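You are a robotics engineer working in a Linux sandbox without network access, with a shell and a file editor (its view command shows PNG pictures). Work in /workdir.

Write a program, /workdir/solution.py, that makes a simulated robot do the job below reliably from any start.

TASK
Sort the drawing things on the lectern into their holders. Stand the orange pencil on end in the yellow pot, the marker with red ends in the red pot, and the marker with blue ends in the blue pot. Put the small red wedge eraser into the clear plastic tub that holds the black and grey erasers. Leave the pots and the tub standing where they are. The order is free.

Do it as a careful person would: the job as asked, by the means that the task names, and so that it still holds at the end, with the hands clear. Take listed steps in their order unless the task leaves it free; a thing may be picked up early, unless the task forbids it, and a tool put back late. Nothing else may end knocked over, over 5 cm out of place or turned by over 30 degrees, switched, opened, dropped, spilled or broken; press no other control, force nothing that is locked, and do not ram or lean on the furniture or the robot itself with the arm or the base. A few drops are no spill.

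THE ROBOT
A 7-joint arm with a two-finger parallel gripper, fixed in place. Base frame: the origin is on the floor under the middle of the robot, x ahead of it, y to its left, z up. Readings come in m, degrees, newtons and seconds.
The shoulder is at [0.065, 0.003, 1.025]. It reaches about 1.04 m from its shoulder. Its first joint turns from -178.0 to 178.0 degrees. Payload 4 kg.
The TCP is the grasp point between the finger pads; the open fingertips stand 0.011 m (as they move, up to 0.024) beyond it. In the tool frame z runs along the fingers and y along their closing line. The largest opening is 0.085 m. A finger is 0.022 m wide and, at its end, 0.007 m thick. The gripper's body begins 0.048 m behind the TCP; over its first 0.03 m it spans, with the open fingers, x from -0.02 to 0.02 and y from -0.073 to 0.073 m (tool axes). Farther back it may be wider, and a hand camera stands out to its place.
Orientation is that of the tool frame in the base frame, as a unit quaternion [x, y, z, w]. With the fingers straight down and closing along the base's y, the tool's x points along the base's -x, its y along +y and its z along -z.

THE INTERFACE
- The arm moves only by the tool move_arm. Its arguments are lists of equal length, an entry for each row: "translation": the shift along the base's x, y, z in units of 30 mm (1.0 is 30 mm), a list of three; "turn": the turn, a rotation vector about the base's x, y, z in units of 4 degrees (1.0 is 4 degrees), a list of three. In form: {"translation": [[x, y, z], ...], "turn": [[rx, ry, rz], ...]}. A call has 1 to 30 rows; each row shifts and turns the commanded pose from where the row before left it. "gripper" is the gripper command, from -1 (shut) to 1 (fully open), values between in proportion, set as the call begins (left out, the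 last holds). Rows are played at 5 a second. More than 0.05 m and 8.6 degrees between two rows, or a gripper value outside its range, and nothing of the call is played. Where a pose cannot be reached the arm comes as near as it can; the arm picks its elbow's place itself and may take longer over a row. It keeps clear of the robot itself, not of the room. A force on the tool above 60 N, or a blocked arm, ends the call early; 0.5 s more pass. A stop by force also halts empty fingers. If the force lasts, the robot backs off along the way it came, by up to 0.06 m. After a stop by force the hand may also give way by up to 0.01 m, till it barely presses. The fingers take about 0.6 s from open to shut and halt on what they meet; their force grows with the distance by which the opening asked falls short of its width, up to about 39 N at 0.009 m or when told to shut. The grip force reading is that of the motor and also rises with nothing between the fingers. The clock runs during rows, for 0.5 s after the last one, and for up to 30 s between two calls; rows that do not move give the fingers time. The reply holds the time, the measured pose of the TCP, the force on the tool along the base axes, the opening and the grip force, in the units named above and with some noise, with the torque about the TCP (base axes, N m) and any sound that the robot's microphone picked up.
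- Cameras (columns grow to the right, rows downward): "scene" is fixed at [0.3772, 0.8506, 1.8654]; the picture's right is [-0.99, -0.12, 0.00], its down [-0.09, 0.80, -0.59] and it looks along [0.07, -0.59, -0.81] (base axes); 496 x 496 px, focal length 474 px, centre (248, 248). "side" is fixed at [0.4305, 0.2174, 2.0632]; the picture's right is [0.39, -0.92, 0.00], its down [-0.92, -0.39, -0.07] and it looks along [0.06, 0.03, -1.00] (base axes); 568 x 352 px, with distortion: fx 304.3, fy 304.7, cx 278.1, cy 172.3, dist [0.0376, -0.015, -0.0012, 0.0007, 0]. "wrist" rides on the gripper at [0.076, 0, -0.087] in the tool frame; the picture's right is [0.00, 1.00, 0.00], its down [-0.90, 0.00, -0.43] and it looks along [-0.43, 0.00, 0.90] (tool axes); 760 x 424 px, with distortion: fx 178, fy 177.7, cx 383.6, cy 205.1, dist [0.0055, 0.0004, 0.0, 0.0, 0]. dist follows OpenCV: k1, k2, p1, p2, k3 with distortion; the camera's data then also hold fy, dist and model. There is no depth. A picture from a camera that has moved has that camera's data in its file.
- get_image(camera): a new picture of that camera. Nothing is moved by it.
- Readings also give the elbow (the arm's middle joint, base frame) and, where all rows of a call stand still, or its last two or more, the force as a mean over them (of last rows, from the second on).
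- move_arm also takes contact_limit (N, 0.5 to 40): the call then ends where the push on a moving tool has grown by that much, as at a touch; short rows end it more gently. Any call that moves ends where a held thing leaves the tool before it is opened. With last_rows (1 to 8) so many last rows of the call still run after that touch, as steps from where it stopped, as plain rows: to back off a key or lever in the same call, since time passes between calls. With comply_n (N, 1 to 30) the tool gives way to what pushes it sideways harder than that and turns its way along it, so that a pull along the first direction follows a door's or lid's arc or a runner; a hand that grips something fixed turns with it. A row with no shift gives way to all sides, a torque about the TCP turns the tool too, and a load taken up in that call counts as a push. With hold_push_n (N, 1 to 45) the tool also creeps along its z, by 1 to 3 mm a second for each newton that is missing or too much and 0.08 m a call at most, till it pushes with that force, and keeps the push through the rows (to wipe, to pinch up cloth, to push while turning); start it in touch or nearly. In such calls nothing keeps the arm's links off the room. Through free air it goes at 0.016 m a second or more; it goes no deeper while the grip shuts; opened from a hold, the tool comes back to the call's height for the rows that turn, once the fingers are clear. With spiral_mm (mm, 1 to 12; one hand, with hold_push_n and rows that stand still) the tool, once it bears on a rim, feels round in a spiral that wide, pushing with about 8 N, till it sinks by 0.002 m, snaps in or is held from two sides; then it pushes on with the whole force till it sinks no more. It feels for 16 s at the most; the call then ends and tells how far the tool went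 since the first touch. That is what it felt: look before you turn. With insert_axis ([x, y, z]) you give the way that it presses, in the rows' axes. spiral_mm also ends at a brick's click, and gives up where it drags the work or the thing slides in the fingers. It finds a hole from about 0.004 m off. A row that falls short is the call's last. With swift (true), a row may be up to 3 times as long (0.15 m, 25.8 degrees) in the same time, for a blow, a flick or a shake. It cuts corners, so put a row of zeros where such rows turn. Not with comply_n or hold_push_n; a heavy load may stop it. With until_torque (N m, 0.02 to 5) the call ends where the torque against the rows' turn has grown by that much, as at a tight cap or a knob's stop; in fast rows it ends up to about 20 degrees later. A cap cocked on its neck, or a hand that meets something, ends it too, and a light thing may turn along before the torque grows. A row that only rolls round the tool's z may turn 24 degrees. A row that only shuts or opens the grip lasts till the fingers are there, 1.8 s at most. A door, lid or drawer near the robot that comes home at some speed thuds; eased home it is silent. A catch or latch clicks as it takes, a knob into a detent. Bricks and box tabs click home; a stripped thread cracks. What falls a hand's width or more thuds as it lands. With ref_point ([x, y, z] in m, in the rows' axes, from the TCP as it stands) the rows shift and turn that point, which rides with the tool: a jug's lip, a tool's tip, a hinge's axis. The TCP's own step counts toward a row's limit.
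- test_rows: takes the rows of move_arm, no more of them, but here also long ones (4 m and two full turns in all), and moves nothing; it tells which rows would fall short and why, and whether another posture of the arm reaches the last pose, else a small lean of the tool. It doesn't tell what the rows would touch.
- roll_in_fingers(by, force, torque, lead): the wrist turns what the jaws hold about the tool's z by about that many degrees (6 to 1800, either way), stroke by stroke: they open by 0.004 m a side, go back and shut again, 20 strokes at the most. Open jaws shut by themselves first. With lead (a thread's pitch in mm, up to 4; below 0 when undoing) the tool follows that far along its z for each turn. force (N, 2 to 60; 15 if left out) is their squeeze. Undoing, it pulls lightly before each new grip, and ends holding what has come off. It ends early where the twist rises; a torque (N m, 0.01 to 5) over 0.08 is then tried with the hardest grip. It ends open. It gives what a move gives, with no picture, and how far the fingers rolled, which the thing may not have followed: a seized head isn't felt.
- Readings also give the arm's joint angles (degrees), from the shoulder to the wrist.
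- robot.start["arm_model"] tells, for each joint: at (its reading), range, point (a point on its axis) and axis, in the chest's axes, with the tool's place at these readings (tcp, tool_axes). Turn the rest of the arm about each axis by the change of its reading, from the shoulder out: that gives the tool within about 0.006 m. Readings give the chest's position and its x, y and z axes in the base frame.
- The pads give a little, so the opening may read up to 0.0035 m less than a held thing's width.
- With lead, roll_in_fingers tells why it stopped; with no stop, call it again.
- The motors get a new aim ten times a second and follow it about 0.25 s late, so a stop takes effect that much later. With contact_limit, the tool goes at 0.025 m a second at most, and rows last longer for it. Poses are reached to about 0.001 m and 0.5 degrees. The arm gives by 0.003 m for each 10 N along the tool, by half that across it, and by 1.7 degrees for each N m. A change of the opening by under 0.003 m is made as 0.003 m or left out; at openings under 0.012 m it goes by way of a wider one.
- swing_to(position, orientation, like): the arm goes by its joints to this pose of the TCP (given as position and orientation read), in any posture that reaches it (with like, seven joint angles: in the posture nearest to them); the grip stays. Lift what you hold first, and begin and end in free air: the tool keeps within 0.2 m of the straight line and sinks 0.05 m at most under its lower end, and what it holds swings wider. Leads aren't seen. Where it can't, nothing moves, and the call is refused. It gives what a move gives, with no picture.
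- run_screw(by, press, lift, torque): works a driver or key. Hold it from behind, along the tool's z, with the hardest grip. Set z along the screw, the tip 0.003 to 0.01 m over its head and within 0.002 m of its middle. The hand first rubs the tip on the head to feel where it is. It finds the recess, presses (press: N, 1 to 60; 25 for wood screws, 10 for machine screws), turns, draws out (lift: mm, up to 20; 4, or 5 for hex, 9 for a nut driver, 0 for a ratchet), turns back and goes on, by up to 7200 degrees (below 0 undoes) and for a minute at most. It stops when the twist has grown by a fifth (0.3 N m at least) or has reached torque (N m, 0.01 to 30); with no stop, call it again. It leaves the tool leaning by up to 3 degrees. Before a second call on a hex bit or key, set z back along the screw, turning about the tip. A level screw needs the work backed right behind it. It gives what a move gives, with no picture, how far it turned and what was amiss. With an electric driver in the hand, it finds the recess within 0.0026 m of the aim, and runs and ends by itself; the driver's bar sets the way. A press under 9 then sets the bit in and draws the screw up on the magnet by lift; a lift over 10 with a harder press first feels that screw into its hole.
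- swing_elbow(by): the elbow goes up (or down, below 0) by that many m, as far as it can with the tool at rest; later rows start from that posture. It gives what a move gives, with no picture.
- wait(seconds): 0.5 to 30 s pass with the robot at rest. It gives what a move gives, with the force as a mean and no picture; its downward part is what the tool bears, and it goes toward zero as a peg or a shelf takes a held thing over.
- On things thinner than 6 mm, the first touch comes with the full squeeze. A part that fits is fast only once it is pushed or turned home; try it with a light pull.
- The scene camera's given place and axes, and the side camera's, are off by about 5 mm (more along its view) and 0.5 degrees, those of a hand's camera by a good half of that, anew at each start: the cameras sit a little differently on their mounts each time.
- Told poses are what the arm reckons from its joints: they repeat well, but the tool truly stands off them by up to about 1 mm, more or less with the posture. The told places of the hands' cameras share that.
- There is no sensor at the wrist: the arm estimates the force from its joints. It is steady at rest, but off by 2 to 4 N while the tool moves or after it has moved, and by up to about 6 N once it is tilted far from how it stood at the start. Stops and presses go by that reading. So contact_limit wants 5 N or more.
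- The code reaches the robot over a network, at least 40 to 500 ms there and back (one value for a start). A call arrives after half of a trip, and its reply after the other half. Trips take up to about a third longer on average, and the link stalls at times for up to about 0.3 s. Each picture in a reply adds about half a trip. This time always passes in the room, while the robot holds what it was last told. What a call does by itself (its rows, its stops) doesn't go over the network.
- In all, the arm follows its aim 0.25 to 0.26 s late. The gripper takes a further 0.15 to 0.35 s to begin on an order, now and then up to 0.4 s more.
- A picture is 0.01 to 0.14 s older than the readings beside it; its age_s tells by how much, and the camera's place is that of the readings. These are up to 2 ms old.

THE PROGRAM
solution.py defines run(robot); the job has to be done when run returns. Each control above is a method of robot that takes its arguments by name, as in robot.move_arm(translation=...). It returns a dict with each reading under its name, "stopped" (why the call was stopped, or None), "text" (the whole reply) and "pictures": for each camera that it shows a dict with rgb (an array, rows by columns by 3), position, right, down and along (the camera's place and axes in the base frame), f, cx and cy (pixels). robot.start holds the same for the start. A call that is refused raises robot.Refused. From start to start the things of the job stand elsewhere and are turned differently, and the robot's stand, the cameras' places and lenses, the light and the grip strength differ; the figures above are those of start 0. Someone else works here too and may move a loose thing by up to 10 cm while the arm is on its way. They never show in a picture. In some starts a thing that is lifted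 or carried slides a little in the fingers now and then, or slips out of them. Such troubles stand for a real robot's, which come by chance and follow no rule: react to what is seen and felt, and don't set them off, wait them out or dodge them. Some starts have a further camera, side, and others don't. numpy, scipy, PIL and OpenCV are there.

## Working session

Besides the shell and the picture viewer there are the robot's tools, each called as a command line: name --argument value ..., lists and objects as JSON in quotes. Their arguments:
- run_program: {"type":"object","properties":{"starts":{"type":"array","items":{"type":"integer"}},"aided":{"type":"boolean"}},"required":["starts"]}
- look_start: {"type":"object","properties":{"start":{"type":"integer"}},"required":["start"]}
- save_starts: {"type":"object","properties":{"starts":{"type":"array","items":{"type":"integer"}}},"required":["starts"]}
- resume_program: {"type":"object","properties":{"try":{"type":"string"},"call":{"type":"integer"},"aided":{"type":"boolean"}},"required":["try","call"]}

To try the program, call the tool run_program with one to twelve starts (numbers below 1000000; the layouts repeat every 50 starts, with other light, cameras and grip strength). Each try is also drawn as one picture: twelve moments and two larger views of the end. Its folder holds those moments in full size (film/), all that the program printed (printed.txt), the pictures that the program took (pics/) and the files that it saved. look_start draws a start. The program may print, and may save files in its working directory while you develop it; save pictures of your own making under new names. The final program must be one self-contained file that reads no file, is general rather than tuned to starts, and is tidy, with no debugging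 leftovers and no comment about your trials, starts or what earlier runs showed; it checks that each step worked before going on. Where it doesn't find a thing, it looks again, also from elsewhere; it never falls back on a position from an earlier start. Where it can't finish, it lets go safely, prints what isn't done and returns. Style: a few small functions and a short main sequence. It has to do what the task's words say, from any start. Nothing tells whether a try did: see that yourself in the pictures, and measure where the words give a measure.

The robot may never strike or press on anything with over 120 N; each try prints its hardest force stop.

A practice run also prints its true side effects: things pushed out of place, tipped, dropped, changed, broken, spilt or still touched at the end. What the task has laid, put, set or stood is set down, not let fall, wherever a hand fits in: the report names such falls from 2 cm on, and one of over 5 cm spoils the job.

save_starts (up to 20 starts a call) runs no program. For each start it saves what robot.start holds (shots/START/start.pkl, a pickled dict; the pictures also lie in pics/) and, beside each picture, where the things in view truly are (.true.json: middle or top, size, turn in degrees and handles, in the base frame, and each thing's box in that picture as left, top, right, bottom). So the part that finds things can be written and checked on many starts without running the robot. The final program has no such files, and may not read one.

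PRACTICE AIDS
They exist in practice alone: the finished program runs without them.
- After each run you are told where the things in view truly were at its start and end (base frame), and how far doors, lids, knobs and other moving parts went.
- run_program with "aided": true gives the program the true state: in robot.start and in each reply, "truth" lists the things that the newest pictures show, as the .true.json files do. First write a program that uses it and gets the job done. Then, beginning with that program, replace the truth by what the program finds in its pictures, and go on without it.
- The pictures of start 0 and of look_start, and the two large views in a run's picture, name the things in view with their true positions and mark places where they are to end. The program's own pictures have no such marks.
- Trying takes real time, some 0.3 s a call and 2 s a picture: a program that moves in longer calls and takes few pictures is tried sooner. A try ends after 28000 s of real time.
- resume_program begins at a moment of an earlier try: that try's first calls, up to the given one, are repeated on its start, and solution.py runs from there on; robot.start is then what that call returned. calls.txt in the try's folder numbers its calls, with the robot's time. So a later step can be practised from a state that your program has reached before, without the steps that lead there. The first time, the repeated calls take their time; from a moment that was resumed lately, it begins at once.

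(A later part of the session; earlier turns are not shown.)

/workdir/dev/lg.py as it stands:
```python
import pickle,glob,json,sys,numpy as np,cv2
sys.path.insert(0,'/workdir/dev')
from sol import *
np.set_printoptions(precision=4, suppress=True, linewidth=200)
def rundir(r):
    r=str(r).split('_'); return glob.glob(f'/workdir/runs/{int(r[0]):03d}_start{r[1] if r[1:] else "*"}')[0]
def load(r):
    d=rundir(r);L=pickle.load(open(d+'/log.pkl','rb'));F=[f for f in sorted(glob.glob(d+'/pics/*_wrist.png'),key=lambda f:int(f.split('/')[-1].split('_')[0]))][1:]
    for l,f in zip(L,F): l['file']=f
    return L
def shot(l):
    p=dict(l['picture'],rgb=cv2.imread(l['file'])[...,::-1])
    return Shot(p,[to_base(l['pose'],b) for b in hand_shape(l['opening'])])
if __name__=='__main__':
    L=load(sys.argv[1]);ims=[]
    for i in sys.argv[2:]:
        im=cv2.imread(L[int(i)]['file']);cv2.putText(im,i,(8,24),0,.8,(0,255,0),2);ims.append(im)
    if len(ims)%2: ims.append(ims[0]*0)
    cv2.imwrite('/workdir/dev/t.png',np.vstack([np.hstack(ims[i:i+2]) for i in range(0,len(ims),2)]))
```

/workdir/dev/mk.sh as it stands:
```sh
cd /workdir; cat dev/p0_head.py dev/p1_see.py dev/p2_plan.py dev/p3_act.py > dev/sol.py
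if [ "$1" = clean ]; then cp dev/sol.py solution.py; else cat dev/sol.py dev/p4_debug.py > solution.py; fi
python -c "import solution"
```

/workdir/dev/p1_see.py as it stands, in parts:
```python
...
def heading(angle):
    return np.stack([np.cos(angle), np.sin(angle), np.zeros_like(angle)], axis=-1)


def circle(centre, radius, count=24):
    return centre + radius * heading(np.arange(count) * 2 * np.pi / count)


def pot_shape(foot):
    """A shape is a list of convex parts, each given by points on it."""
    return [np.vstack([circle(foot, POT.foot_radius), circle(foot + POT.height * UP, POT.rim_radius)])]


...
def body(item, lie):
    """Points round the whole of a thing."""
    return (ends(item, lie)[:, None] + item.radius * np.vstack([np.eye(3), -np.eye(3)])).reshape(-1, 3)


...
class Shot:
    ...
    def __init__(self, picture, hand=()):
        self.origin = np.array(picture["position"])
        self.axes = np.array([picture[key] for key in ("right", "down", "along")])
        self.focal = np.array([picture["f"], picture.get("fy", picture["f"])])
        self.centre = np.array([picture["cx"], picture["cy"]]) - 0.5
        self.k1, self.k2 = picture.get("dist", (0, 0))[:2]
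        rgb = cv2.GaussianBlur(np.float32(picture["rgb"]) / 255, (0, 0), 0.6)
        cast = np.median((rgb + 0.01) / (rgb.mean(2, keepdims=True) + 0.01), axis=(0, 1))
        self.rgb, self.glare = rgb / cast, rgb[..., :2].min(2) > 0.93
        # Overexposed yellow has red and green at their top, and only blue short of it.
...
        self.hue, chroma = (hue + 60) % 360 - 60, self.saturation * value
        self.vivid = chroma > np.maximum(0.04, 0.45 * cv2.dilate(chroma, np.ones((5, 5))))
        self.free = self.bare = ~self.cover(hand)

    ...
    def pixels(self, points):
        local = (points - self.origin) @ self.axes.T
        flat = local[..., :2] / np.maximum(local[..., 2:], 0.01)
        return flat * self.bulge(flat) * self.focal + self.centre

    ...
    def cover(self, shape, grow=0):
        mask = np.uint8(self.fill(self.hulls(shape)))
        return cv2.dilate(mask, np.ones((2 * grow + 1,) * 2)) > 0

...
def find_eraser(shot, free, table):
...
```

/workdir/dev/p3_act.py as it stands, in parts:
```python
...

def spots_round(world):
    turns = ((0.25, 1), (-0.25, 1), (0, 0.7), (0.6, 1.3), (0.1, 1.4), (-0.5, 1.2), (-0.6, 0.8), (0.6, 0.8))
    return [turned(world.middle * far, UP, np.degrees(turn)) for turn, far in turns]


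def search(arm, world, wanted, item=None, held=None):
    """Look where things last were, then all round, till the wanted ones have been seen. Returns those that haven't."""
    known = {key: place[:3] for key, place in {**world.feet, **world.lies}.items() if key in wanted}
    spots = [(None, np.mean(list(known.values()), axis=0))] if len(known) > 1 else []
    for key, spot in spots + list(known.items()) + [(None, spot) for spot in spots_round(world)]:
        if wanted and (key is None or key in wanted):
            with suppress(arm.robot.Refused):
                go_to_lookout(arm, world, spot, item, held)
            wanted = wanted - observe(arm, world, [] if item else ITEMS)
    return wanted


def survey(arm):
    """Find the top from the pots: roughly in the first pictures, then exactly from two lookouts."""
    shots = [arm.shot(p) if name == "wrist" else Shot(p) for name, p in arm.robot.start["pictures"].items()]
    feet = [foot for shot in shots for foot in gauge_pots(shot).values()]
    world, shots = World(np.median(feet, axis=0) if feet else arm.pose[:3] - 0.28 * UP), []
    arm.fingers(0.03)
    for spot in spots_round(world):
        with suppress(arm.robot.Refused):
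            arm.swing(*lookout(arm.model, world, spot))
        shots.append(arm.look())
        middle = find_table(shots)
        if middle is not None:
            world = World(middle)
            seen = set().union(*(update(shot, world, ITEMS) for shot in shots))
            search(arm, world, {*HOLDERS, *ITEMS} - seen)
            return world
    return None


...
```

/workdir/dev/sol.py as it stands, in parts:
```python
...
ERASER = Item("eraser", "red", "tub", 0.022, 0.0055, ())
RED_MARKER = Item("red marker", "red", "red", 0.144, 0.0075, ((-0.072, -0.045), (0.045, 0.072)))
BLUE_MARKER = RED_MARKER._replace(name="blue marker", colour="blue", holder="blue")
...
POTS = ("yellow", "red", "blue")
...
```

View /workdir/dev/t.png

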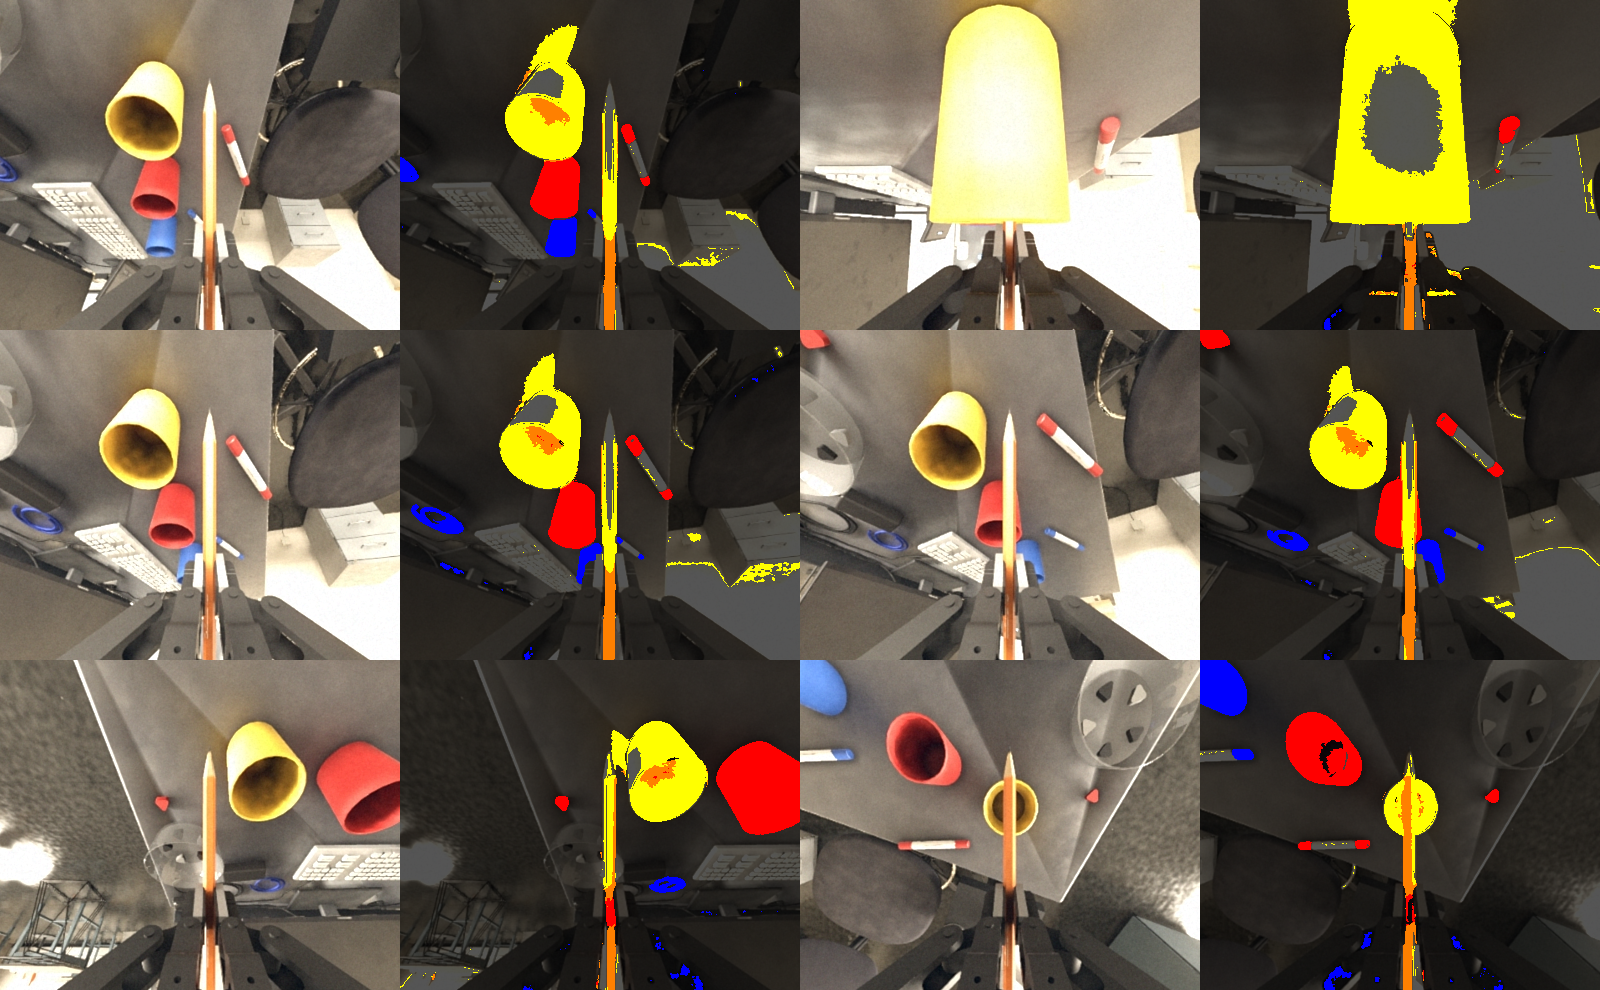

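```bash
cd /workdir/dev; python - <<'E'
s=open('p1_see.py').read()
old=s[s.index("        # Overexposed yellow"):s.index("        self.hue, chroma =")]
new='''        # Overexposed yellow has red and green at their top, and only blue short of it.
        mended = np.where(self.glare[..., None] & (rgb[..., 2:] < 0.84), np.float32([1, 0.92, 0.6]), self.rgb)
        hue, self.saturation, value = cv2.split(cv2.cvtColor(mended, cv2.COLOR_RGB2HSV))
'''
s=s.replace(old,new)
open('p1_see.py','w').write(s)
E
sh mk.sh; cat > t3.py <<'E'
from lg import *
ims=[]
for a in sys.argv[1:]:
    r,i=a.split(':');l=load(r)[int(i)];s=shot(l);z=l['table']
    s.bare=s.free&~s.cover([pot_shape(l['feet'][c])[0] for c in POTS if c in l['feet']],2)
    caps=[body(RED_MARKER,l['lies']['red marker'])] if 'red marker' in l['lies'] else []
    x=find_eraser(s,s.bare&~s.cover(caps,3),z);im=cv2.imread(l['file'])
    if x is not None: cv2.circle(im,np.int32(s.pixels(x[:3])),22,(0,255,0),1)
    cv2.putText(im,a,(8,24),0,.7,(0,255,0),2);ims.append(im)
if len(ims)%2: ims.append(ims[0]*0)
cv2.imwrite('t.png',np.vstack([np.hstack(ims[i:i+2]) for i in range(0,len(ims),2)]))
E
python t3.py 7_4:4 7_5:26 8_10:32 8_8:2
```

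```text
(no output)
```

View /workdir/dev/t.png

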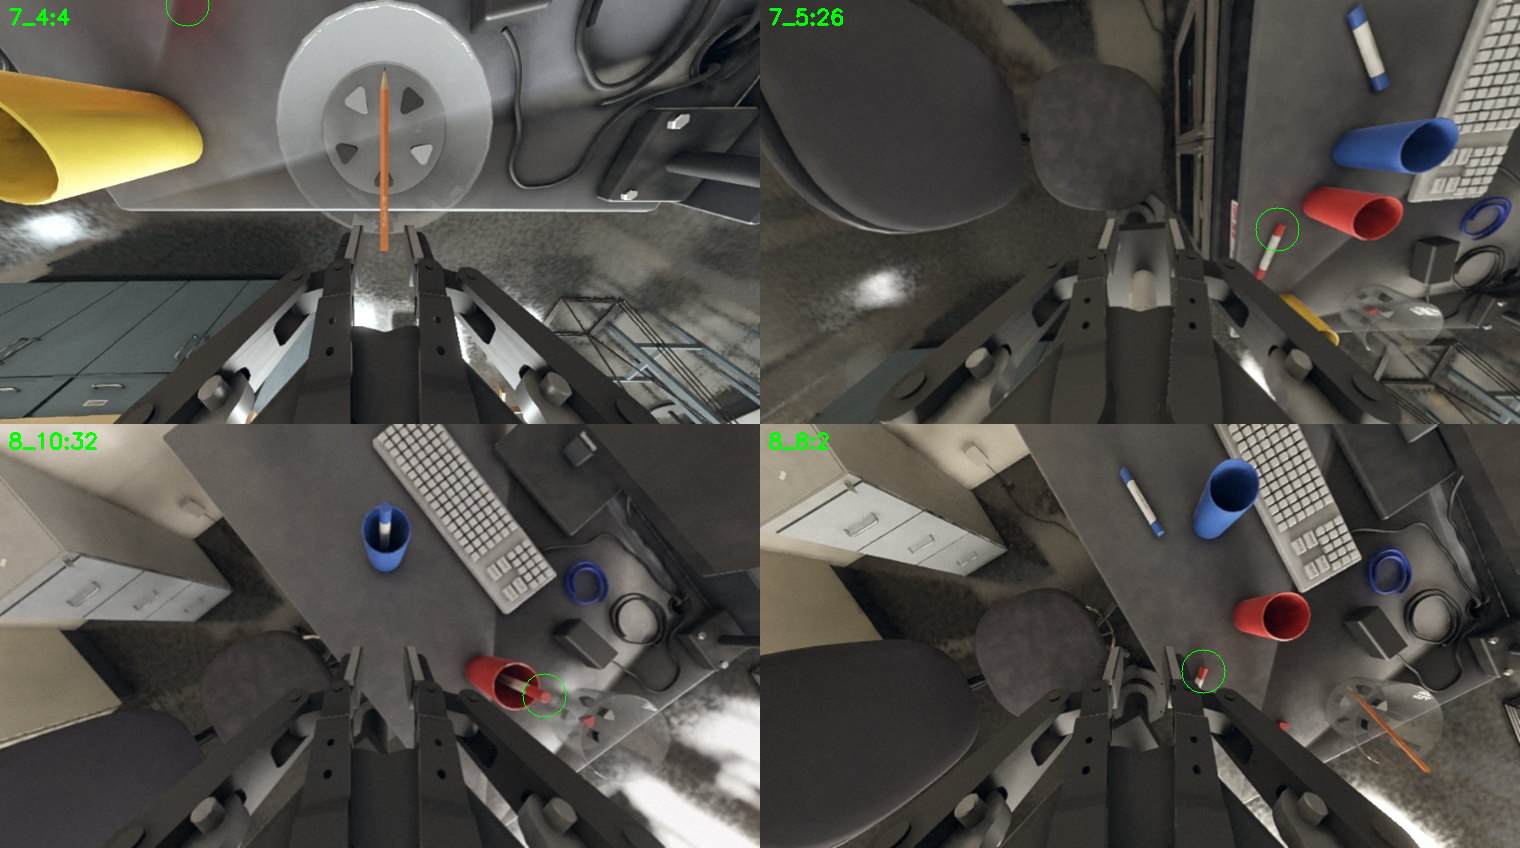

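```bash
cd /workdir/dev; cat moved.py; python moved.py 9_14 9_15 9_16 9_17 9_18 9_19 9_24 9_25; python theld2.py 9_14 9_15 9_16 9_17 9_18 9_24 9_25 | cut -c1-200
```

```text
from lg import *
for r in sys.argv[1:]:
    last={}
    for i,l in enumerate(load(r)):
        for t in l['truth'] or []:
            n=t['name']
            if n not in('drawing pencil','sketch marker','brush pot','plastic tub','wedge eraser'): continue
            c=np.array(t['centre']);old=last.setdefault(n,[])
            flat=(n=='sketch marker' and c[2]<.96) or (n=='wedge eraser' and c[2]<.952) or n in('brush pot','plastic tub') or (n=='drawing pencil' and c[2]<.99)
            if flat and not any(norm(c-o)<.006 for o in old):
                old.append(c)
                if len(old)>{'sketch marker':2,'brush pot':3}.get(n,1): print(r,i,n,c,old)
9_19 16 drawing pencil [0.666 0.033 0.987] [array([0.66 , 0.031, 0.987]), array([0.666, 0.033, 0.987])]
9_14 5 pen plan along   35 off  -0 y -0 slant  65 dy 0.00 | true along   33 off  -1 y  1 slant  65 dy 0.00 | foot err plan [ 1 -1  2] fit [ 1 -1  1] 
9_14 17 red plan along   52 off  13 y -0 slant  60 dy 0.00 | true along   49 off  13 y -1 slant  60 dy-0.01 | foot err plan [2 1 2] fit [1 1 2] 
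9_14 23 blu plan along   52 off  13 y -0 slant  50 dy 0.00 | true along   49 off  13 y  1 slant  49 dy 0.02 | foot err plan [ 0 -3  3] fit [ 0 -3  4] 
9_15 8 pen plan along   25 off   0 y  0 slant  65 dy 0.00 | true along   23 off   2 y -0 slant  64 dy-0.00 | foot err plan [-3  0  2] fit [-3  0  0] 
9_15 20 red plan along   52 off  13 y  0 slant  60 dy 0.00 | true along   51 off  15 y  1 slant  60 dy-0.00 | foot err plan [-1 -1  1] fit [-2 -1  2] 
9_15 26 blu plan along   52 off  11 y -0 slant  85 dy 0.00 | true along   50 off  11 y  0 slant  85 dy 0.01 | foot err plan [ 0 -1  2] fit [ 0 -1  4] 
9_16 5 pen plan along   35 off  -0 y -0 slant  65 dy 0.00 | true along   38 off   2 y -0 slant  65 dy 0.00 | foot err plan [-2  0 -3] fit [-2  0 -5] 
9_16 17 red plan along   52 off  13 y  0 slant  70 dy 0.00 | true along   55 off  13 y  0 slant  70 dy-0.00 | foot err plan [ 0  0 -3] fit [ 0  0 -1] 
9_16 24 blu plan along   52 off  13 y -0 slant  60 dy 0.00 | true along   55 off  13 y -1 slant  60 dy-0.01 | foot err plan [ 0  1 -3] fit [ 0  1 -1] 
9_17 9 pen plan along   25 off   0 y  0 slant  65 dy 0.00 | true along   23 off   6 y  0 slant  65 dy 0.00 | foot err plan [-6  0  2] fit [-6  0 -1] 
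9_17 21 red plan along   40 off  13 y  0 slant  70 dy 0.00 | true along   37 off  13 y -0 slant  71 dy 0.00 | foot err plan [1 0 3] fit [1 0 4] 
9_17 27 blu plan along   52 off  13 y -0 slant  40 dy 0.00 | true along   55 off  12 y  0 slant  36 dy 0.01 | foot err plan [-9 -1 -2] fit [-7 -1 -5] Traceback (most recent call last):
  File "/workdir/dev/theld2.py", line 18, in <module>
    item,t=true_held(l);s=shot(l);s.bare=s.free&~s.cover([pot_shape(l['feet'][c])[0] for c in POTS],2)
                                                                    ~~~~~~~~~^^^
KeyError: 'blue'
```

```bash
cd /workdir; grep -v "move \|fingers\|feel_down" runs/009_start18/log.txt | cut -c1-200 | head -50; cd dev; python lg.py 9_18 0 2 3 4
```

```text
  swing None t9 [0.3214, 0.3352, 1.2281] [-0.3, -0.8, 0.7] 0.03 [53.4, 10.5, 2.3, 61.8, -0.7, 98.7, 0.5]
  swing None t12 [0.4483, 0.1459, 1.2285] [0.1, 0.3, 0.5] 0.03 [20.4, 9.7, 0.3, 62.6, -0.3, 99.5, 0.2]
  pic1 z0.9527 yel[-1  2 -8] red[-1  3 -8] ERA[-2  5 -8] RED[-2  5 -8]
  pic1 z0.9527 tub[ 3  3 -8] yel[ 0  3 -8] red[ 0  5 -8] PEN[ 2  2 -7] ERA[-4  8 -8] RED[-2  9 -8]
  pic2 z0.9527 tub[ 1  1 -8] yel[-1  2 -8] red[ 0  4 -8] PEN[ 1 -2 -6] ERA[-3  6 -8] RED[-2  8 -8]
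  pic3 z0.9527 tub[ 6  6 -8] yel[ 0  5 -8] red[ 1  8 -8] ERA[-3 10 -8]
  pic4 z0.9527 yel[-1  3 -8] red[ 0  6 -8] ERA[-3  8 -8] RED[-2  9 -8] BLU[ 0 17 -8]
  pic5 z0.9527 yel[ 0  3 -8] red[-1  4 -8] ERA[-3  5 -8] RED[-2  5 -8] BLU[ 0  8 -8]
  pic6 z0.9527 tub[ 3  3 -8] yel[ 0  4 -8] red[ 0  5 -8] PEN[ 1  2 -7] ERA[-4  9 -8] RED[-3  9 -8]
  pic7 z0.9527 tub[ 6  7 -8] PEN[ 5  3 -6]
  pic8 z0.9527 tub[ 8  7 -8] yel[ 2  9 -8]
  pic9 z0.9527 yel[-1  2 -8] red[-1  2 -8] ERA[-3  4 -8] RED[-1  5 -8]
== pencil
  pic10 z0.9527 tub[ 4  5 -8] yel[ 1  3 -8] red[ 0  7 -8] PEN[ 2  3 -7] ERA[-3  9 -8] RED[-2 11 -8]
  way True 0.88 (0, 0.025, 55, 0, 0)
  pic11 z0.9527 tub[-2  3 -8] yel[-9  3 -8] PEN[-2  0 -6]
  pic12 z0.9527 tub[-3  2 -8] yel[-6  2 -8] PEN[-1 -1 -6]
  way True 2.22 (315, (-7, -7))
  pic13 z0.9527 yel[ 0 -2 -8]
  held [ 0.0205 -0.      0.0223  0.8192  0.      0.5736] -> [ 0.0206 -0.      0.0224  0.8194  0.      0.5733] err [ 3 -3 -4]
  pic14 stands 14960 0.9169117647058823
  pic15 z0.9527 yel[ 0 -3 -8] PEN*[ 12  -7 -20]
== eraser
  pic16 z0.9527 tub[ 3  3 -8] yel[ 0  3 -8] red[ 0  5 -8] PEN*[-1  0 -8] ERA[-3  8 -8] RED[-2  9 -8]
  way True 0.28 (60, 0.0, 90, 0, 0)
  pic17 z0.9527 ERA[-3  0 -8] RED[-1  2 -8]
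  pic18 z0.9527 ERA[-2  0 -8] RED[ 0  2 -8]
  way True 0.56 (60, (0, 0))
  pic19 z0.9437 tub[-5  2  1] red[4 0 1]
  pic20 z0.9437 tub[ 2 -1  1]
  pic21 z0.9437 tub[-3  2  1] red[4 0 1] ERA*[0 6 1]
== red marker
  pic22 z0.9437 tub[-5  7  1] yel[-3 11  1] red[-4  6  1] PEN*[ 2  7 -2] ERA*[-5 10  1] RED[-1  4  1]
  way True 0.63 (180, np.float64(0.05199999999999999), 70, 0, 0)
  pic23 z0.9437 red[-8  8  1] RED[-2  4  1]
  pic24 z0.9437 red[-14  11   1] RED[-2  3  1]
  way True 0.59 (330, (7, 7))
  pic25 z0.9440 yel[-3  3  1] red[-4 -3  1]
  held [0.0445 0.     0.0378 0.9397 0.     0.342 ] -> [0.0456 0.     0.038  0.9409 0.     0.3387] err [-1  1  0]
  pic26 stands 19758 0.9479704423524649
  pic27 z0.9440 yel[-3  3  1]
  pic28 z0.9440 tub[-4  7  1] yel[-1  7  1] red[-1  3  1] PEN*[ 3 -1 -6] ERA*[-3  8  1] RED*[ 4  0 -2]
== blue marker
  pic29 z0.9440 blu[-4  2  1] BLU[-2  4  1]
  way True 0.48 (0, np.float64(0.05199999999999999), 60, 0, 0)
  pic30 z0.9440 red[ 2 10  1] blu[-1  1  1] BLU[2 4 1]
  pic31 z0.9440 blu[0 0 1] BLU[2 4 0]
  way True 1.26 (45, (7, 7))
  pic32 z0.9441 blu[ 0 -6  1]
  held [ 0.0384 -0.      0.0456  0.866   0.      0.5   ] -> [ 0.0412 -0.      0.0471  0.8672  0.      0.498 ] err [ 0  0 -1]
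```

View /workdir/dev/t.png

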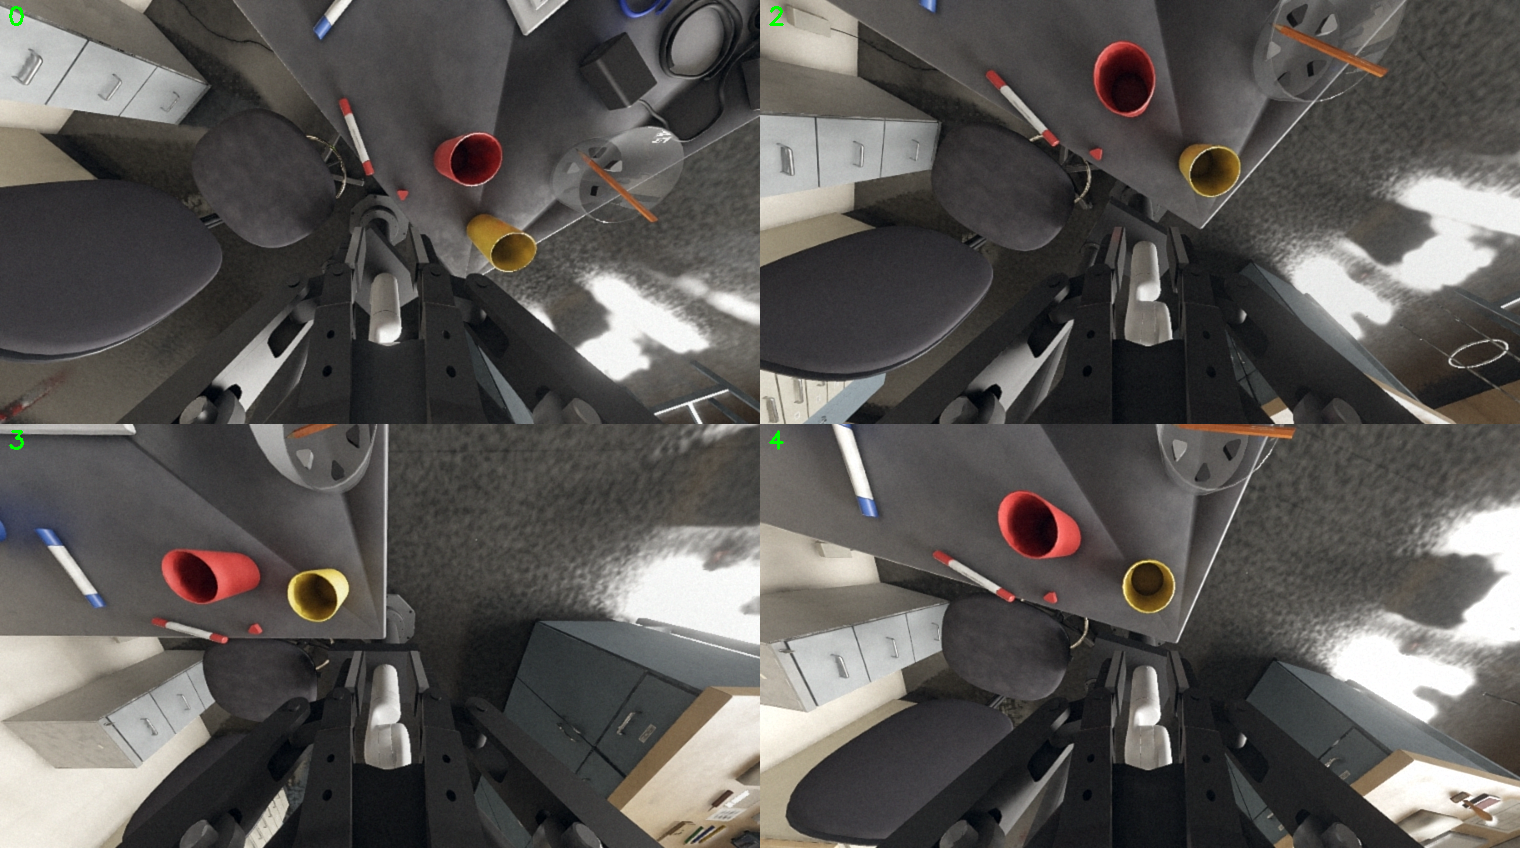

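```bash
cd /workdir/dev; python - <<'E'
s=open('p3_act.py').read()
old=s[s.index("def spots_round(world):"):s.index("def search(")]
new='''def spots_round(model, world):
    """Spots near and far, to both sides of the top's middle, that together cover the arm's reach."""
    x, y, _ = world.middle - model.shoulder
    fan = ((0.25, 0.6), (-0.25, 0.6), (0.3, 0.8), (0, 0.4), (-0.3, 0.8), (0.7, 0.75), (-0.6, 0.5), (0.6, 0.45))
    return [model.shoulder + far * heading(np.arctan2(y, x) + turn) for turn, far in fan]


'''
s=s.replace(old,new).replace("spots_round(world)]","spots_round(arm.model, world)]").replace("in spots_round(world):","in spots_round(arm.model, world):")
open('p3_act.py','w').write(s)
E
grep -n spots_round p3_act.py; sh mk.sh
```

```text
159:def spots_round(model, world):
170:    for key, spot in spots + list(known.items()) + [(None, spot) for spot in spots_round(arm.model, world)]:
184:    for spot in spots_round(arm.model, world):
```

run_program --starts '[20,21,22,23,26,27,28,29]'

```text
start 20: the program ran to its end; ended at 226 s after 132 calls; force stops 0; side effects: none; picture: runs/010_start20/film.png
truly, at the start (base frame, m): drawing pencil middle [0.66, 0.031, 0.987], turned 90.0 degrees; brush pot middle [0.462, 0.062, 0.995], turned 126.0 degrees; sketch marker middle [0.339, 0.275, 0.952], turned 113.0 degrees; brush pot middle [0.495, 0.208, 0.995], turned 164.0 degrees; sketch marker middle [0.457, 0.725, 0.952], turned 86.0 degrees; brush pot middle [0.534, 0.461, 0.995], turned 40.0 degrees; wedge eraser middle [0.515, 0.363, 0.95], turned -143.0 degrees; plastic tub middle [0.66, 0.045, 0.979], turned -90.0 degrees; wedge eraser middle [0.636, 0.079, 0.954], turned -144.0 degrees; wedge eraser middle [0.62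, 0.032, 0.954], turned -72.0 degrees; wedge eraser middle [0.684, 0.079, 0.954], turned 144.0 degrees; keyboard next key middle [0.688, 0.372, 0.964], slid to -0.0 (shut 0.0, open 0.002); wedge eraser middle [0.66, 0.003, 0.954], turned 0.0 degrees; power adapter middle [0.75, 0.19, 0.961], turned -80.0 degrees; wedge eraser middle [0.7, 0.032, 0.954], turned 72.0 degrees; keyboard plot key middle [0.713, 0.373, 0.964], slid to -0.0 (shut 0.0, open 0.002)
truly, at the end (base frame, m): drawing pencil middle [0.471, 0.048, 1.021], turned 123.0 degrees; brush pot middle [0.462, 0.062, 0.995], turned 126.0 degrees; sketch marker middle [0.508, 0.192, 1.02], turned -51.0 degrees; brush pot middle [0.495, 0.208, 0.995], turned 164.0 degrees; sketch marker middle [0.555, 0.459, 1.021], turned -178.0 degrees; brush pot middle [0.534, 0.461, 0.995], turned 40.0 degrees; wedge eraser middle [0.66, 0.048, 0.954], turned -165.0 degrees; plastic tub middle [0.66, 0.045, 0.979], turned -90.0 degrees; keyboard next key middle [0.688, 0.372, 0.964], slid to -0.0 (shut 0.0, open 0.002); keyboard back key middle [0.688, 0.427, 0.964], slid to -0.0 (shut 0.0, open 0.002); keyboard plot key middle [0.713, 0.373, 0.964], slid to -0.0 (shut 0.0, open 0.002); keyboard print key middle [0.713, 0.428, 0.964], slid to -0.0 (shut 0.0, open 0.002); wedge eraser middle [0.636, 0.078, 0.954], turned -144.0 degrees; power adapter middle [0.75, 0.19, 0.961], turned -80.0 degrees; keyboard middle [0.725, 0.568, 0.955], turned -89.0 degrees
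truly, parts that move: keyboard next key slides from 0 (shut) to 2 (open) mm: -0 at the start, -0 to -0 on the way, -0 at the end; keyboard plot key slides from 0 (shut) to 2 (open) mm: -0 at the start, -0 to -0 on the way, -0 at the end; keyboard back key slides from 0 (shut) to 2 (open) mm: -0 at the start, -0 to -0 on the way, -0 at the end; keyboard print key slides from 0 (shut) to 2 (open) mm: -0 at the start, -0 to -0 on the way, -0 at the end; control panel camera button slides from 0 (shut) to 2 (open) mm: -0 at the start, -0 to -0 on the way, -0 at the end; control panel document button slides from 0 (shut) to 2 (open) mm: -0 at the start, -0 to -0 on the way, -0 at the end; control panel computer button slides from 0 (shut) to 2 (open) mm: -0 at the start, -0 to -0 on the way, -0 at the end; monitor screen turns from -15 (shut) to 5 (open) degrees: 0.1 at the start, 0.1 to 0.1 on the way, 0.1 at the end
All four things are in their holders.

start 21: the program ran to its end; ended at 216 s after 131 calls; force stops 0; side effects: none; picture: runs/010_start21/film.png
truly, at the start (base frame, m): drawing pencil middle [0.66, 0.031, 0.987], turned 90.0 degrees; brush pot middle [0.45, 0.116, 0.995], turned 91.0 degrees; sketch marker middle [0.371, 0.285, 0.952], turned 65.0 degrees; brush pot middle [0.519, 0.248, 0.995], turned 171.0 degrees; sketch marker middle [0.345, 0.61, 0.952], turned 95.0 degrees; brush pot middle [0.535, 0.636, 0.995], turned -51.0 degrees; wedge eraser middle [0.484, 0.395, 0.95], turned 65.0 degrees; plastic tub middle [0.66, 0.045, 0.979], turned -90.0 degrees; wedge eraser middle [0.62, 0.032, 0.954], turned -72.0 degrees; wedge eraser middle [0.636, 0.079, 0.954], turned -144.0 degrees; wedge eraser middle [0.66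, 0.003, 0.954], turned 0.0 degrees; wedge eraser middle [0.684, 0.079, 0.954], turned 144.0 degrees; wedge eraser middle [0.7, 0.032, 0.954], turned 72.0 degrees
truly, at the end (base frame, m): drawing pencil middle [0.462, 0.103, 1.022], turned 120.0 degrees; brush pot middle [0.45, 0.116, 0.995], turned 91.0 degrees; sketch marker middle [0.539, 0.239, 1.021], turned 151.0 degrees; brush pot middle [0.52, 0.248, 0.995], turned 171.0 degrees; sketch marker middle [0.555, 0.645, 1.021], turned -160.0 degrees; brush pot middle [0.535, 0.636, 0.995], turned -51.0 degrees; wedge eraser middle [0.662, 0.042, 0.954], turned 45.0 degrees; plastic tub middle [0.66, 0.045, 0.979], turned -90.0 degrees; keyboard back key middle [0.688, 0.427, 0.964], slid to -0.0 (shut 0.0, open 0.002); keyboard next key middle [0.688, 0.372, 0.964], slid to -0.0 (shut 0.0, open 0.002); keyboard print key middle [0.713, 0.428, 0.964], slid to -0.0 (shut 0.0, open 0.002); keyboard plot key middle [0.713, 0.373, 0.964], slid to -0.0 (shut 0.0, open 0.002); keyboard middle [0.725, 0.568, 0.955], turned -89.0 degrees
truly, parts that move: keyboard next key slides from 0 (shut) to 2 (open) mm: -0 at the start, -0 to -0 on the way, -0 at the end; keyboard back key slides from 0 (shut) to 2 (open) mm: -0 at the start, -0 to -0 on the way, -0 at the end; keyboard plot key slides from 0 (shut) to 2 (open) mm: -0 at the start, -0 to -0 on the way, -0 at the end; keyboard print key slides from 0 (shut) to 2 (open) mm: -0 at the start, -0 to -0 on the way, -0 at the end; monitor screen turns from -15 (shut) to 5 (open) degrees: 0.1 at the start, 0.1 to 0.1 on the way, 0.1 at the end; control panel camera button slides from 0 (shut) to 2 (open) mm: -0 at the start, -0 to -0 on the way, -0 at the end; control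 panel document button slides from 0 (shut) to 2 (open) mm: -0 at the start, -0 to -0 on the way, -0 at the end; control panel computer button slides from 0 (shut) to 2 (open) mm: -0 at the start, -0 to -0 on the way, -0 at the end
All four things are in their holders.

start 22: the program ran to its end; ended at 193 s after 119 calls; force stops 0; side effects: none; picture: runs/010_start22/film.png
truly, at the start (base frame, m): drawing pencil middle [0.66, 0.031, 0.987], turned 90.0 degrees; brush pot middle [0.389, 0.11, 0.995], turned -180.0 degrees; sketch marker middle [0.382, 0.293, 0.952], turned -79.0 degrees; brush pot middle [0.478, 0.306, 0.995], turned 28.0 degrees; sketch marker middle [0.367, 0.558, 0.952], turned 103.0 degrees; brush pot middle [0.548, 0.601, 0.995], turned -65.0 degrees; wedge eraser middle [0.478, 0.141, 0.95], turned -119.0 degrees; plastic tub middle [0.66, 0.045, 0.979], turned -90.0 degrees; wedge eraser middle [0.62, 0.032, 0.954], turned -72.0 degrees; wedge eraser middle [0.66, 0.003, 0.954], turned 0.0 degrees; wedge eraser middle [0.636, 0.079, 0.954], turned -144.0 degrees
truly, at the end (base frame, m): drawing pencil middle [0.375, 0.119, 1.022], turned -26.0 degrees; brush pot middle [0.389, 0.11, 0.995], turned -180.0 degrees; sketch marker middle [0.477, 0.311, 1.021], turned -75.0 degrees; brush pot middle [0.478, 0.306, 0.995], turned 28.0 degrees; sketch marker middle [0.566, 0.613, 1.02], turned -149.0 degrees; brush pot middle [0.548, 0.601, 0.995], turned -65.0 degrees; wedge eraser middle [0.66, 0.045, 0.954], turned -75.0 degrees; plastic tub middle [0.66, 0.045, 0.979], turned -90.0 degrees; keyboard back key middle [0.687, 0.427, 0.964], slid to -0.0 (shut 0.0, open 0.002); keyboard next key middle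 [0.688, 0.372, 0.964], slid to -0.0 (shut 0.0, open 0.002); keyboard print key middle [0.712, 0.428, 0.964], slid to -0.0 (shut 0.0, open 0.002); keyboard plot key middle [0.713, 0.373, 0.964], slid to -0.0 (shut 0.0, open 0.002); keyboard middle [0.725, 0.568, 0.955], turned -89.0 degrees
truly, parts that move: keyboard next key slides from 0 (shut) to 2 (open) mm: -0 at the start, -0 to -0 on the way, -0 at the end; keyboard back key slides from 0 (shut) to 2 (open) mm: -0 at the start, -0 to -0 on the way, -0 at the end; keyboard plot key slides from 0 (shut) to 2 (open) mm: -0 at the start, -0 to -0 on the way, -0 at the end; keyboard print key slides from 0 (shut) to 2 (open) mm: -0 at the start, -0 to -0 on the way, -0 at the end; keyboard tray slides from 0 (shut) to 300 (open) mm: 0 at the start, 0 to 0 on the way, 0 at the end; monitor screen turns from -15 (shut) to 5 (open) degrees: 0.1 at the start, 0.1 to 0.1 on the way, 0.1 at the end; control panel camera button slides from 0 (shut) to 2 (open) mm: -0 at the start, -0 to -0 on the way, -0 at the end; control panel document button slides from 0 (shut) to 2 (open) mm: -0 at the start, -0 to -0 on the way, -0 at the end
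All four things are in their holders.

start 23: the program ran to its end; ended at 218 s after 120 calls; force stops 0; side effects: none; picture: runs/010_start23/film.png
truly, at the start (base frame, m): drawing pencil middle [0.66, 0.031, 0.987], turned 90.0 degrees; brush pot middle [0.429, 0.09, 0.995], turned 53.0 degrees; sketch marker middle [0.497, 0.216, 0.952], turned 179.0 degrees; brush pot middle [0.548, 0.291, 0.995], turned -170.0 degrees; sketch marker middle [0.43, 0.557, 0.952], turned -89.0 degrees; brush pot middle [0.555, 0.572, 0.995], turned -41.0 degrees; wedge eraser middle [0.418, 0.331, 0.95], turned 11.0 degrees; plastic tub middle [0.66, 0.045, 0.979], turned -90.0 degrees
truly, at the end (base frame, m): drawing pencil middle [0.437, 0.074, 1.022], turned 132.0 degrees; brush pot middle [0.429, 0.09, 0.995], turned 53.0 degrees; sketch marker middle [0.543, 0.312, 1.021], turned 108.0 degrees; brush pot middle [0.548, 0.291, 0.995], turned -170.0 degrees; sketch marker middle [0.574, 0.583, 1.02], turned 32.0 degrees; brush pot middle [0.555, 0.572, 0.995], turned -41.0 degrees; wedge eraser middle [0.658, 0.052, 0.954], turned -14.0 degrees; plastic tub middle [0.66, 0.045, 0.979], turned -90.0 degrees; keyboard back key middle [0.687, 0.427, 0.964], slid to -0.0 (shut 0.0, open 0.002); keyboard next key middle [0.688, 0.372, 0.964], slid to -0.0 (shut 0.0, open 0.002); keyboard print key middle [0.712, 0.428, 0.964], slid to -0.0 (shut 0.0, open 0.002); keyboard plot key middle [0.713, 0.373, 0.964], slid to -0.0 (shut 0.0, open 0.002); keyboard middle [0.725, 0.568, 0.955], turned -89.0 degrees
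truly, parts that move: keyboard next key slides from 0 (shut) to 2 (open) mm: -0 at the start, -0 to -0 on the way, -0 at the end; keyboard back key slides from 0 (shut) to 2 (open) mm: -0 at the start, -0 to -0 on the way, -0 at the end; keyboard plot key slides from 0 (shut) to 2 (open) mm: -0 at the start, -0 to -0 on the way, -0 at the end; keyboard print key slides from 0 (shut) to 2 (open) mm: -0 at the start, -0 to -0 on the way, -0 at the end; keyboard tray slides from 0 (shut) to 300 (open) mm: 0 at the start, 0 to 0 on the way, 0 at the end; monitor screen turns from -15 (shut) to 5 (open) degrees: 0.1 at the start, 0.1 to 0.1 on the way, 0.1 at the end; control panel camera button slides from 0 (shut) to 2 (open) mm: -0 at the start, -0 to -0 on the way, -0 at the end
All four things are in their holders.

start 26: the program ran to its end; ended at 244 s after 127 calls; force stops 0; side effects: none; picture: runs/010_start26/film.png
truly, at the start (base frame, m): drawing pencil middle [0.71, 0.031, 0.987], turned 90.0 degrees; brush pot middle [0.442, 0.041, 0.995], turned 117.0 degrees; sketch marker middle [0.405, 0.327, 0.952], turned -126.0 degrees; brush pot middle [0.57, 0.319, 0.995], turned -91.0 degrees; sketch marker middle [0.41, 0.621, 0.952], turned -128.0 degrees; brush pot middle [0.534, 0.63, 0.995], turned 18.0 degrees; wedge eraser middle [0.541, 0.18, 0.95], turned -172.0 degrees; plastic tub middle [0.71, 0.045, 0.979], turned -90.0 degrees; wedge eraser middle [0.67, 0.032, 0.954], turned -72.0 degrees; wedge eraser middle [0.686, 0.078, 0.954], turned -144.0 degrees; wedge eraser middle [0.71, 0.003, 0.954], turned 0.0 degrees
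truly, at the end (base frame, m): drawing pencil middle [0.447, 0.026, 1.022], turned 117.0 degrees; brush pot middle [0.442, 0.041, 0.995], turned 117.0 degrees; sketch marker middle [0.569, 0.323, 1.021], turned -75.0 degrees; brush pot middle [0.57, 0.319, 0.995], turned -91.0 degrees; sketch marker middle [0.536, 0.632, 1.021], turned -105.0 degrees; brush pot middle [0.534, 0.63, 0.995], turned 18.0 degrees; wedge eraser middle [0.71, 0.045, 0.954], turned -165.0 degrees; plastic tub middle [0.71, 0.045, 0.979], turned -90.0 degrees; keyboard back key middle [0.738, 0.427, 0.964], slid to -0.0 (shut 0.0, open 0.002); keyboard next key middle [0.738, 0.372, 0.964], slid to -0.0 (shut 0.0, open 0.002); keyboard print key middle [0.763, 0.428, 0.964], slid to -0.0 (shut 0.0, open 0.002); keyboard plot key middle [0.763, 0.373, 0.964], slid to -0.0 (shut 0.0, open 0.002)
truly, parts that move: keyboard next key slides from 0 (shut) to 2 (open) mm: -0 at the start, -0 to -0 on the way, -0 at the end; keyboard plot key slides from 0 (shut) to 2 (open) mm: -0 at the start, -0 to -0 on the way, -0 at the end; keyboard back key slides from 0 (shut) to 2 (open) mm: -0 at the start, -0 to -0 on the way, -0 at the end; keyboard print key slides from 0 (shut) to 2 (open) mm: -0 at the start, -0 to -0 on the way, -0 at the end; control panel camera button slides from 0 (shut) to 2 (open) mm: -0 at the start, -0 to -0 on the way, -0 at the end; control panel document button slides from 0 (shut) to 2 (open) mm: -0 at the start, -0 to -0 on the way, -0 at the end; monitor screen turns from -15 (shut) to 5 (open) degrees: 0.1 at the start, 0.1 to 0.1 on the way, 0.1 at the end; control panel computer button slides from 0 (shut) to 2 (open) mm: -0 at the start, -0 to -0 on the way,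 -0 at the end
All four things are in their holders.

start 27: the program ran to its end; ended at 204 s after 131 calls; force stops 0; side effects: none; picture: runs/010_start27/film.png
truly, at the start (base frame, m): drawing pencil middle [0.66, 0.031, 0.987], turned 90.0 degrees; brush pot middle [0.396, 0.074, 0.995], turned -107.0 degrees; sketch marker middle [0.431, 0.25, 0.952], turned 86.0 degrees; brush pot middle [0.516, 0.311, 0.995], turned -22.0 degrees; sketch marker middle [0.351, 0.594, 0.952], turned 87.0 degrees; brush pot middle [0.493, 0.46, 0.995], turned 39.0 degrees; wedge eraser middle [0.492, 0.163, 0.95], turned -107.0 degrees; plastic tub middle [0.66, 0.045, 0.979], turned -90.0 degrees; wedge eraser middle [0.62, 0.032, 0.954], turned -72.0 degrees; wedge eraser middle [0.66, 0.003, 0.954], turned 0.0 degrees; wedge eraser middle [0.636, 0.079, 0.954], turned -144.0 degrees; wedge eraser middle [0.7, 0.032, 0.954], turned 72.0 degrees; wedge eraser middle [0.684, 0.079, 0.954], turned 144.0 degrees
truly, at the end (base frame, m): drawing pencil middle [0.4, 0.057, 1.022], turned 119.0 degrees; brush pot middle [0.396, 0.074, 0.995], turned -107.0 degrees; sketch marker middle [0.536, 0.303, 1.02], turned 156.0 degrees; brush pot middle [0.516, 0.311, 0.995], turned -22.0 degrees; sketch marker middle [0.498, 0.457, 1.021], turned -15.0 degrees; brush pot middle [0.493, 0.46, 0.995], turned 39.0 degrees; wedge eraser middle [0.665, 0.046, 0.954], turned -74.0 degrees; plastic tub middle [0.66, 0.045, 0.979], turned -90.0 degrees; wedge eraser middle [0.621, 0.032, 0.954], turned -72.0 degrees; wedge eraser middle [0.636, 0.079, 0.954], turned -144.0 degrees; wedge eraser middle [0.66, 0.003, 0.954], turned 0.0 degrees; wedge eraser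 middle [0.685, 0.079, 0.954], turned 144.0 degrees; wedge eraser middle [0.7, 0.032, 0.954], turned 72.0 degrees; power adapter middle [0.75, 0.19, 0.961], turned -80.0 degrees
truly, parts that move: keyboard next key slides from 0 (shut) to 2 (open) mm: -0 at the start, -0 to -0 on the way, -0 at the end; keyboard back key slides from 0 (shut) to 2 (open) mm: -0 at the start, -0 to -0 on the way, -0 at the end; keyboard plot key slides from 0 (shut) to 2 (open) mm: -0 at the start, -0 to -0 on the way, -0 at the end; keyboard print key slides from 0 (shut) to 2 (open) mm: -0 at the start, -0 to -0 on the way, -0 at the end; monitor screen turns from -15 (shut) to 5 (open) degrees: 0.1 at the start, 0.1 to 0.1 on the way, 0.1 at the end
All four things are in their holders.

start 28: the program ran to its end; ended at 205 s after 128 calls; force stops 0; side effects: none; picture: runs/010_start28/film.png
truly, at the start (base frame, m): drawing pencil middle [0.66, 0.031, 0.987], turned 90.0 degrees; brush pot middle [0.384, 0.052, 0.995], turned 55.0 degrees; sketch marker middle [0.4, 0.273, 0.952], turned 127.0 degrees; brush pot middle [0.545, 0.307, 0.995], turned 132.0 degrees; sketch marker middle [0.333, 0.611, 0.952], turned 88.0 degrees; brush pot middle [0.475, 0.518, 0.995], turned 131.0 degrees; wedge eraser middle [0.538, 0.03, 0.95], turned 77.0 degrees; plastic tub middle [0.66, 0.045, 0.979], turned -90.0 degrees; wedge eraser middle [0.62, 0.032, 0.954], turned -72.0 degrees; wedge eraser middle [0.66, 0.003, 0.954], turned 0.0 degrees; wedge eraser middle [0.636, 0.079, 0.954], turned -144.0 degrees; wedge eraser middle [0.7, 0.032, 0.954], turned 72.0 degrees; wedge eraser middle [0.684, 0.079, 0.954], turned 144.0 degrees
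truly, at the end (base frame, m): drawing pencil middle [0.391, 0.067, 1.022], turned -106.0 degrees; brush pot middle [0.384, 0.052, 0.995], turned 55.0 degrees; sketch marker middle [0.552, 0.303, 1.021], turned -30.0 degrees; brush pot middle [0.545, 0.307, 0.995], turned 132.0 degrees; sketch marker middle [0.496, 0.517, 1.021], turned 179.0 degrees; brush pot middle [0.475, 0.518, 0.995], turned 131.0 degrees; wedge eraser middle [0.655, 0.046, 0.954], turned 106.0 degrees; plastic tub middle [0.66, 0.045, 0.979], turned -90.0 degrees; wedge eraser middle [0.621, 0.032, 0.954], turned -72.0 degrees; wedge eraser middle [0.636, 0.078, 0.954], turned -144.0 degrees; wedge eraser middle [0.66, 0.003, 0.954], turned 0.0 degrees; wedge eraser middle [0.685, 0.079, 0.954], turned 144.0 degrees; wedge eraser middle [0.7, 0.032, 0.954], turned 72.0 degrees; power adapter middle [0.75, 0.19, 0.961], turned -80.0 degrees
truly, parts that move: keyboard next key slides from 0 (shut) to 2 (open) mm: -0 at the start, -0 to -0 on the way, -0 at the end; keyboard back key slides from 0 (shut) to 2 (open) mm: -0 at the start, -0 to -0 on the way, -0 at the end; keyboard plot key slides from 0 (shut) to 2 (open) mm: -0 at the start, -0 to -0 on the way, -0 at the end; keyboard print key slides from 0 (shut) to 2 (open) mm: -0 at the start, -0 to -0 on the way, -0 at the end; monitor screen turns from -15 (shut) to 5 (open) degrees: 0.1 at the start, 0.1 to 0.1 on the way, 0.1 at the end; control panel camera button slides from 0 (shut) to 2 (open) mm: -0 at the start, -0 to -0 on the way, -0 at the end
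All four things are in their holders.

start 29: the program ran to its end; ended at 264 s after 142 calls; force stops 0; side effects: none; picture: runs/010_start29/film.png
truly, at the start (base frame, m): drawing pencil middle [0.66, 0.031, 0.987], turned 90.0 degrees; brush pot middle [0.361, 0.085, 0.995], turned -118.0 degrees; sketch marker middle [0.355, 0.29, 0.952], turned 141.0 degrees; brush pot middle [0.482, 0.361, 0.995], turned 160.0 degrees; sketch marker middle [0.377, 0.524, 0.952], turned -104.0 degrees; brush pot middle [0.479, 0.528, 0.995], turned 84.0 degrees; wedge eraser middle [0.496, 0.213, 0.95], turned -174.0 degrees; plastic tub middle [0.66, 0.045, 0.979], turned -90.0 degrees; wedge eraser middle [0.62, 0.032, 0.954], turned -72.0 degrees; wedge eraser middle [0.636, 0.079, 0.954], turned -144.0 degrees; wedge eraser middle [0.66, 0.003, 0.954], turned 0.0 degrees; wedge eraser middle [0.684, 0.079, 0.954], turned 144.0 degrees; wedge eraser middle [0.7, 0.032, 0.954], turned 72.0 degrees
truly, at the end (base frame, m): drawing pencil middle [0.372, 0.073, 1.022], turned 137.0 degrees; brush pot middle [0.361, 0.085, 0.995], turned -118.0 degrees; sketch marker middle [0.485, 0.381, 1.02], turned 78.0 degrees; brush pot middle [0.482, 0.361, 0.995], turned 160.0 degrees; sketch marker middle [0.5, 0.53, 1.02], turned 3.0 degrees; brush pot middle [0.479, 0.528, 0.995], turned 84.0 degrees; wedge eraser middle [0.66, 0.042, 0.954], turned 149.0 degrees; plastic tub middle [0.66, 0.045, 0.979], turned -90.0 degrees; keyboard next key middle [0.688, 0.372, 0.964], slid to -0.0 (shut 0.0, open 0.002); keyboard back key middle [0.687, 0.427, 0.964], slid to -0.0 (shut 0.0, open 0.002); keyboard plot key middle [0.713, 0.373, 0.964],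 slid to -0.0 (shut 0.0, open 0.002); keyboard print key middle [0.712, 0.428, 0.964], slid to -0.0 (shut 0.0, open 0.002); wedge eraser middle [0.636, 0.079, 0.954], turned -144.0 degrees; wedge eraser middle [0.62, 0.032, 0.954], turned -72.0 degrees; power adapter middle [0.75, 0.19, 0.961], turned -80.0 degrees
truly, parts that move: keyboard next key slides from 0 (shut) to 2 (open) mm: -0 at the start, -0 to -0 on the way, -0 at the end; keyboard back key slides from 0 (shut) to 2 (open) mm: -0 at the start, -0 to -0 on the way, -0 at the end; keyboard plot key slides from 0 (shut) to 2 (open) mm: -0 at the start, -0 to -0 on the way, -0 at the end; keyboard print key slides from 0 (shut) to 2 (open) mm: -0 at the start, -0 to -0 on the way, -0 at the end; keyboard tray slides from 0 (shut) to 300 (open) mm: 0 at the start, 0 to 0 on the way, 0 at the end; monitor screen turns from -15 (shut) to 5 (open) degrees: 0.1 at the start, 0.1 to 0.1 on the way, 0.1 at the end; control panel camera button slides from 0 (shut) to 2 (open) mm: -0 at the start, -0 to -0 on the way, -0 at the end
All four things are in their holders.
```

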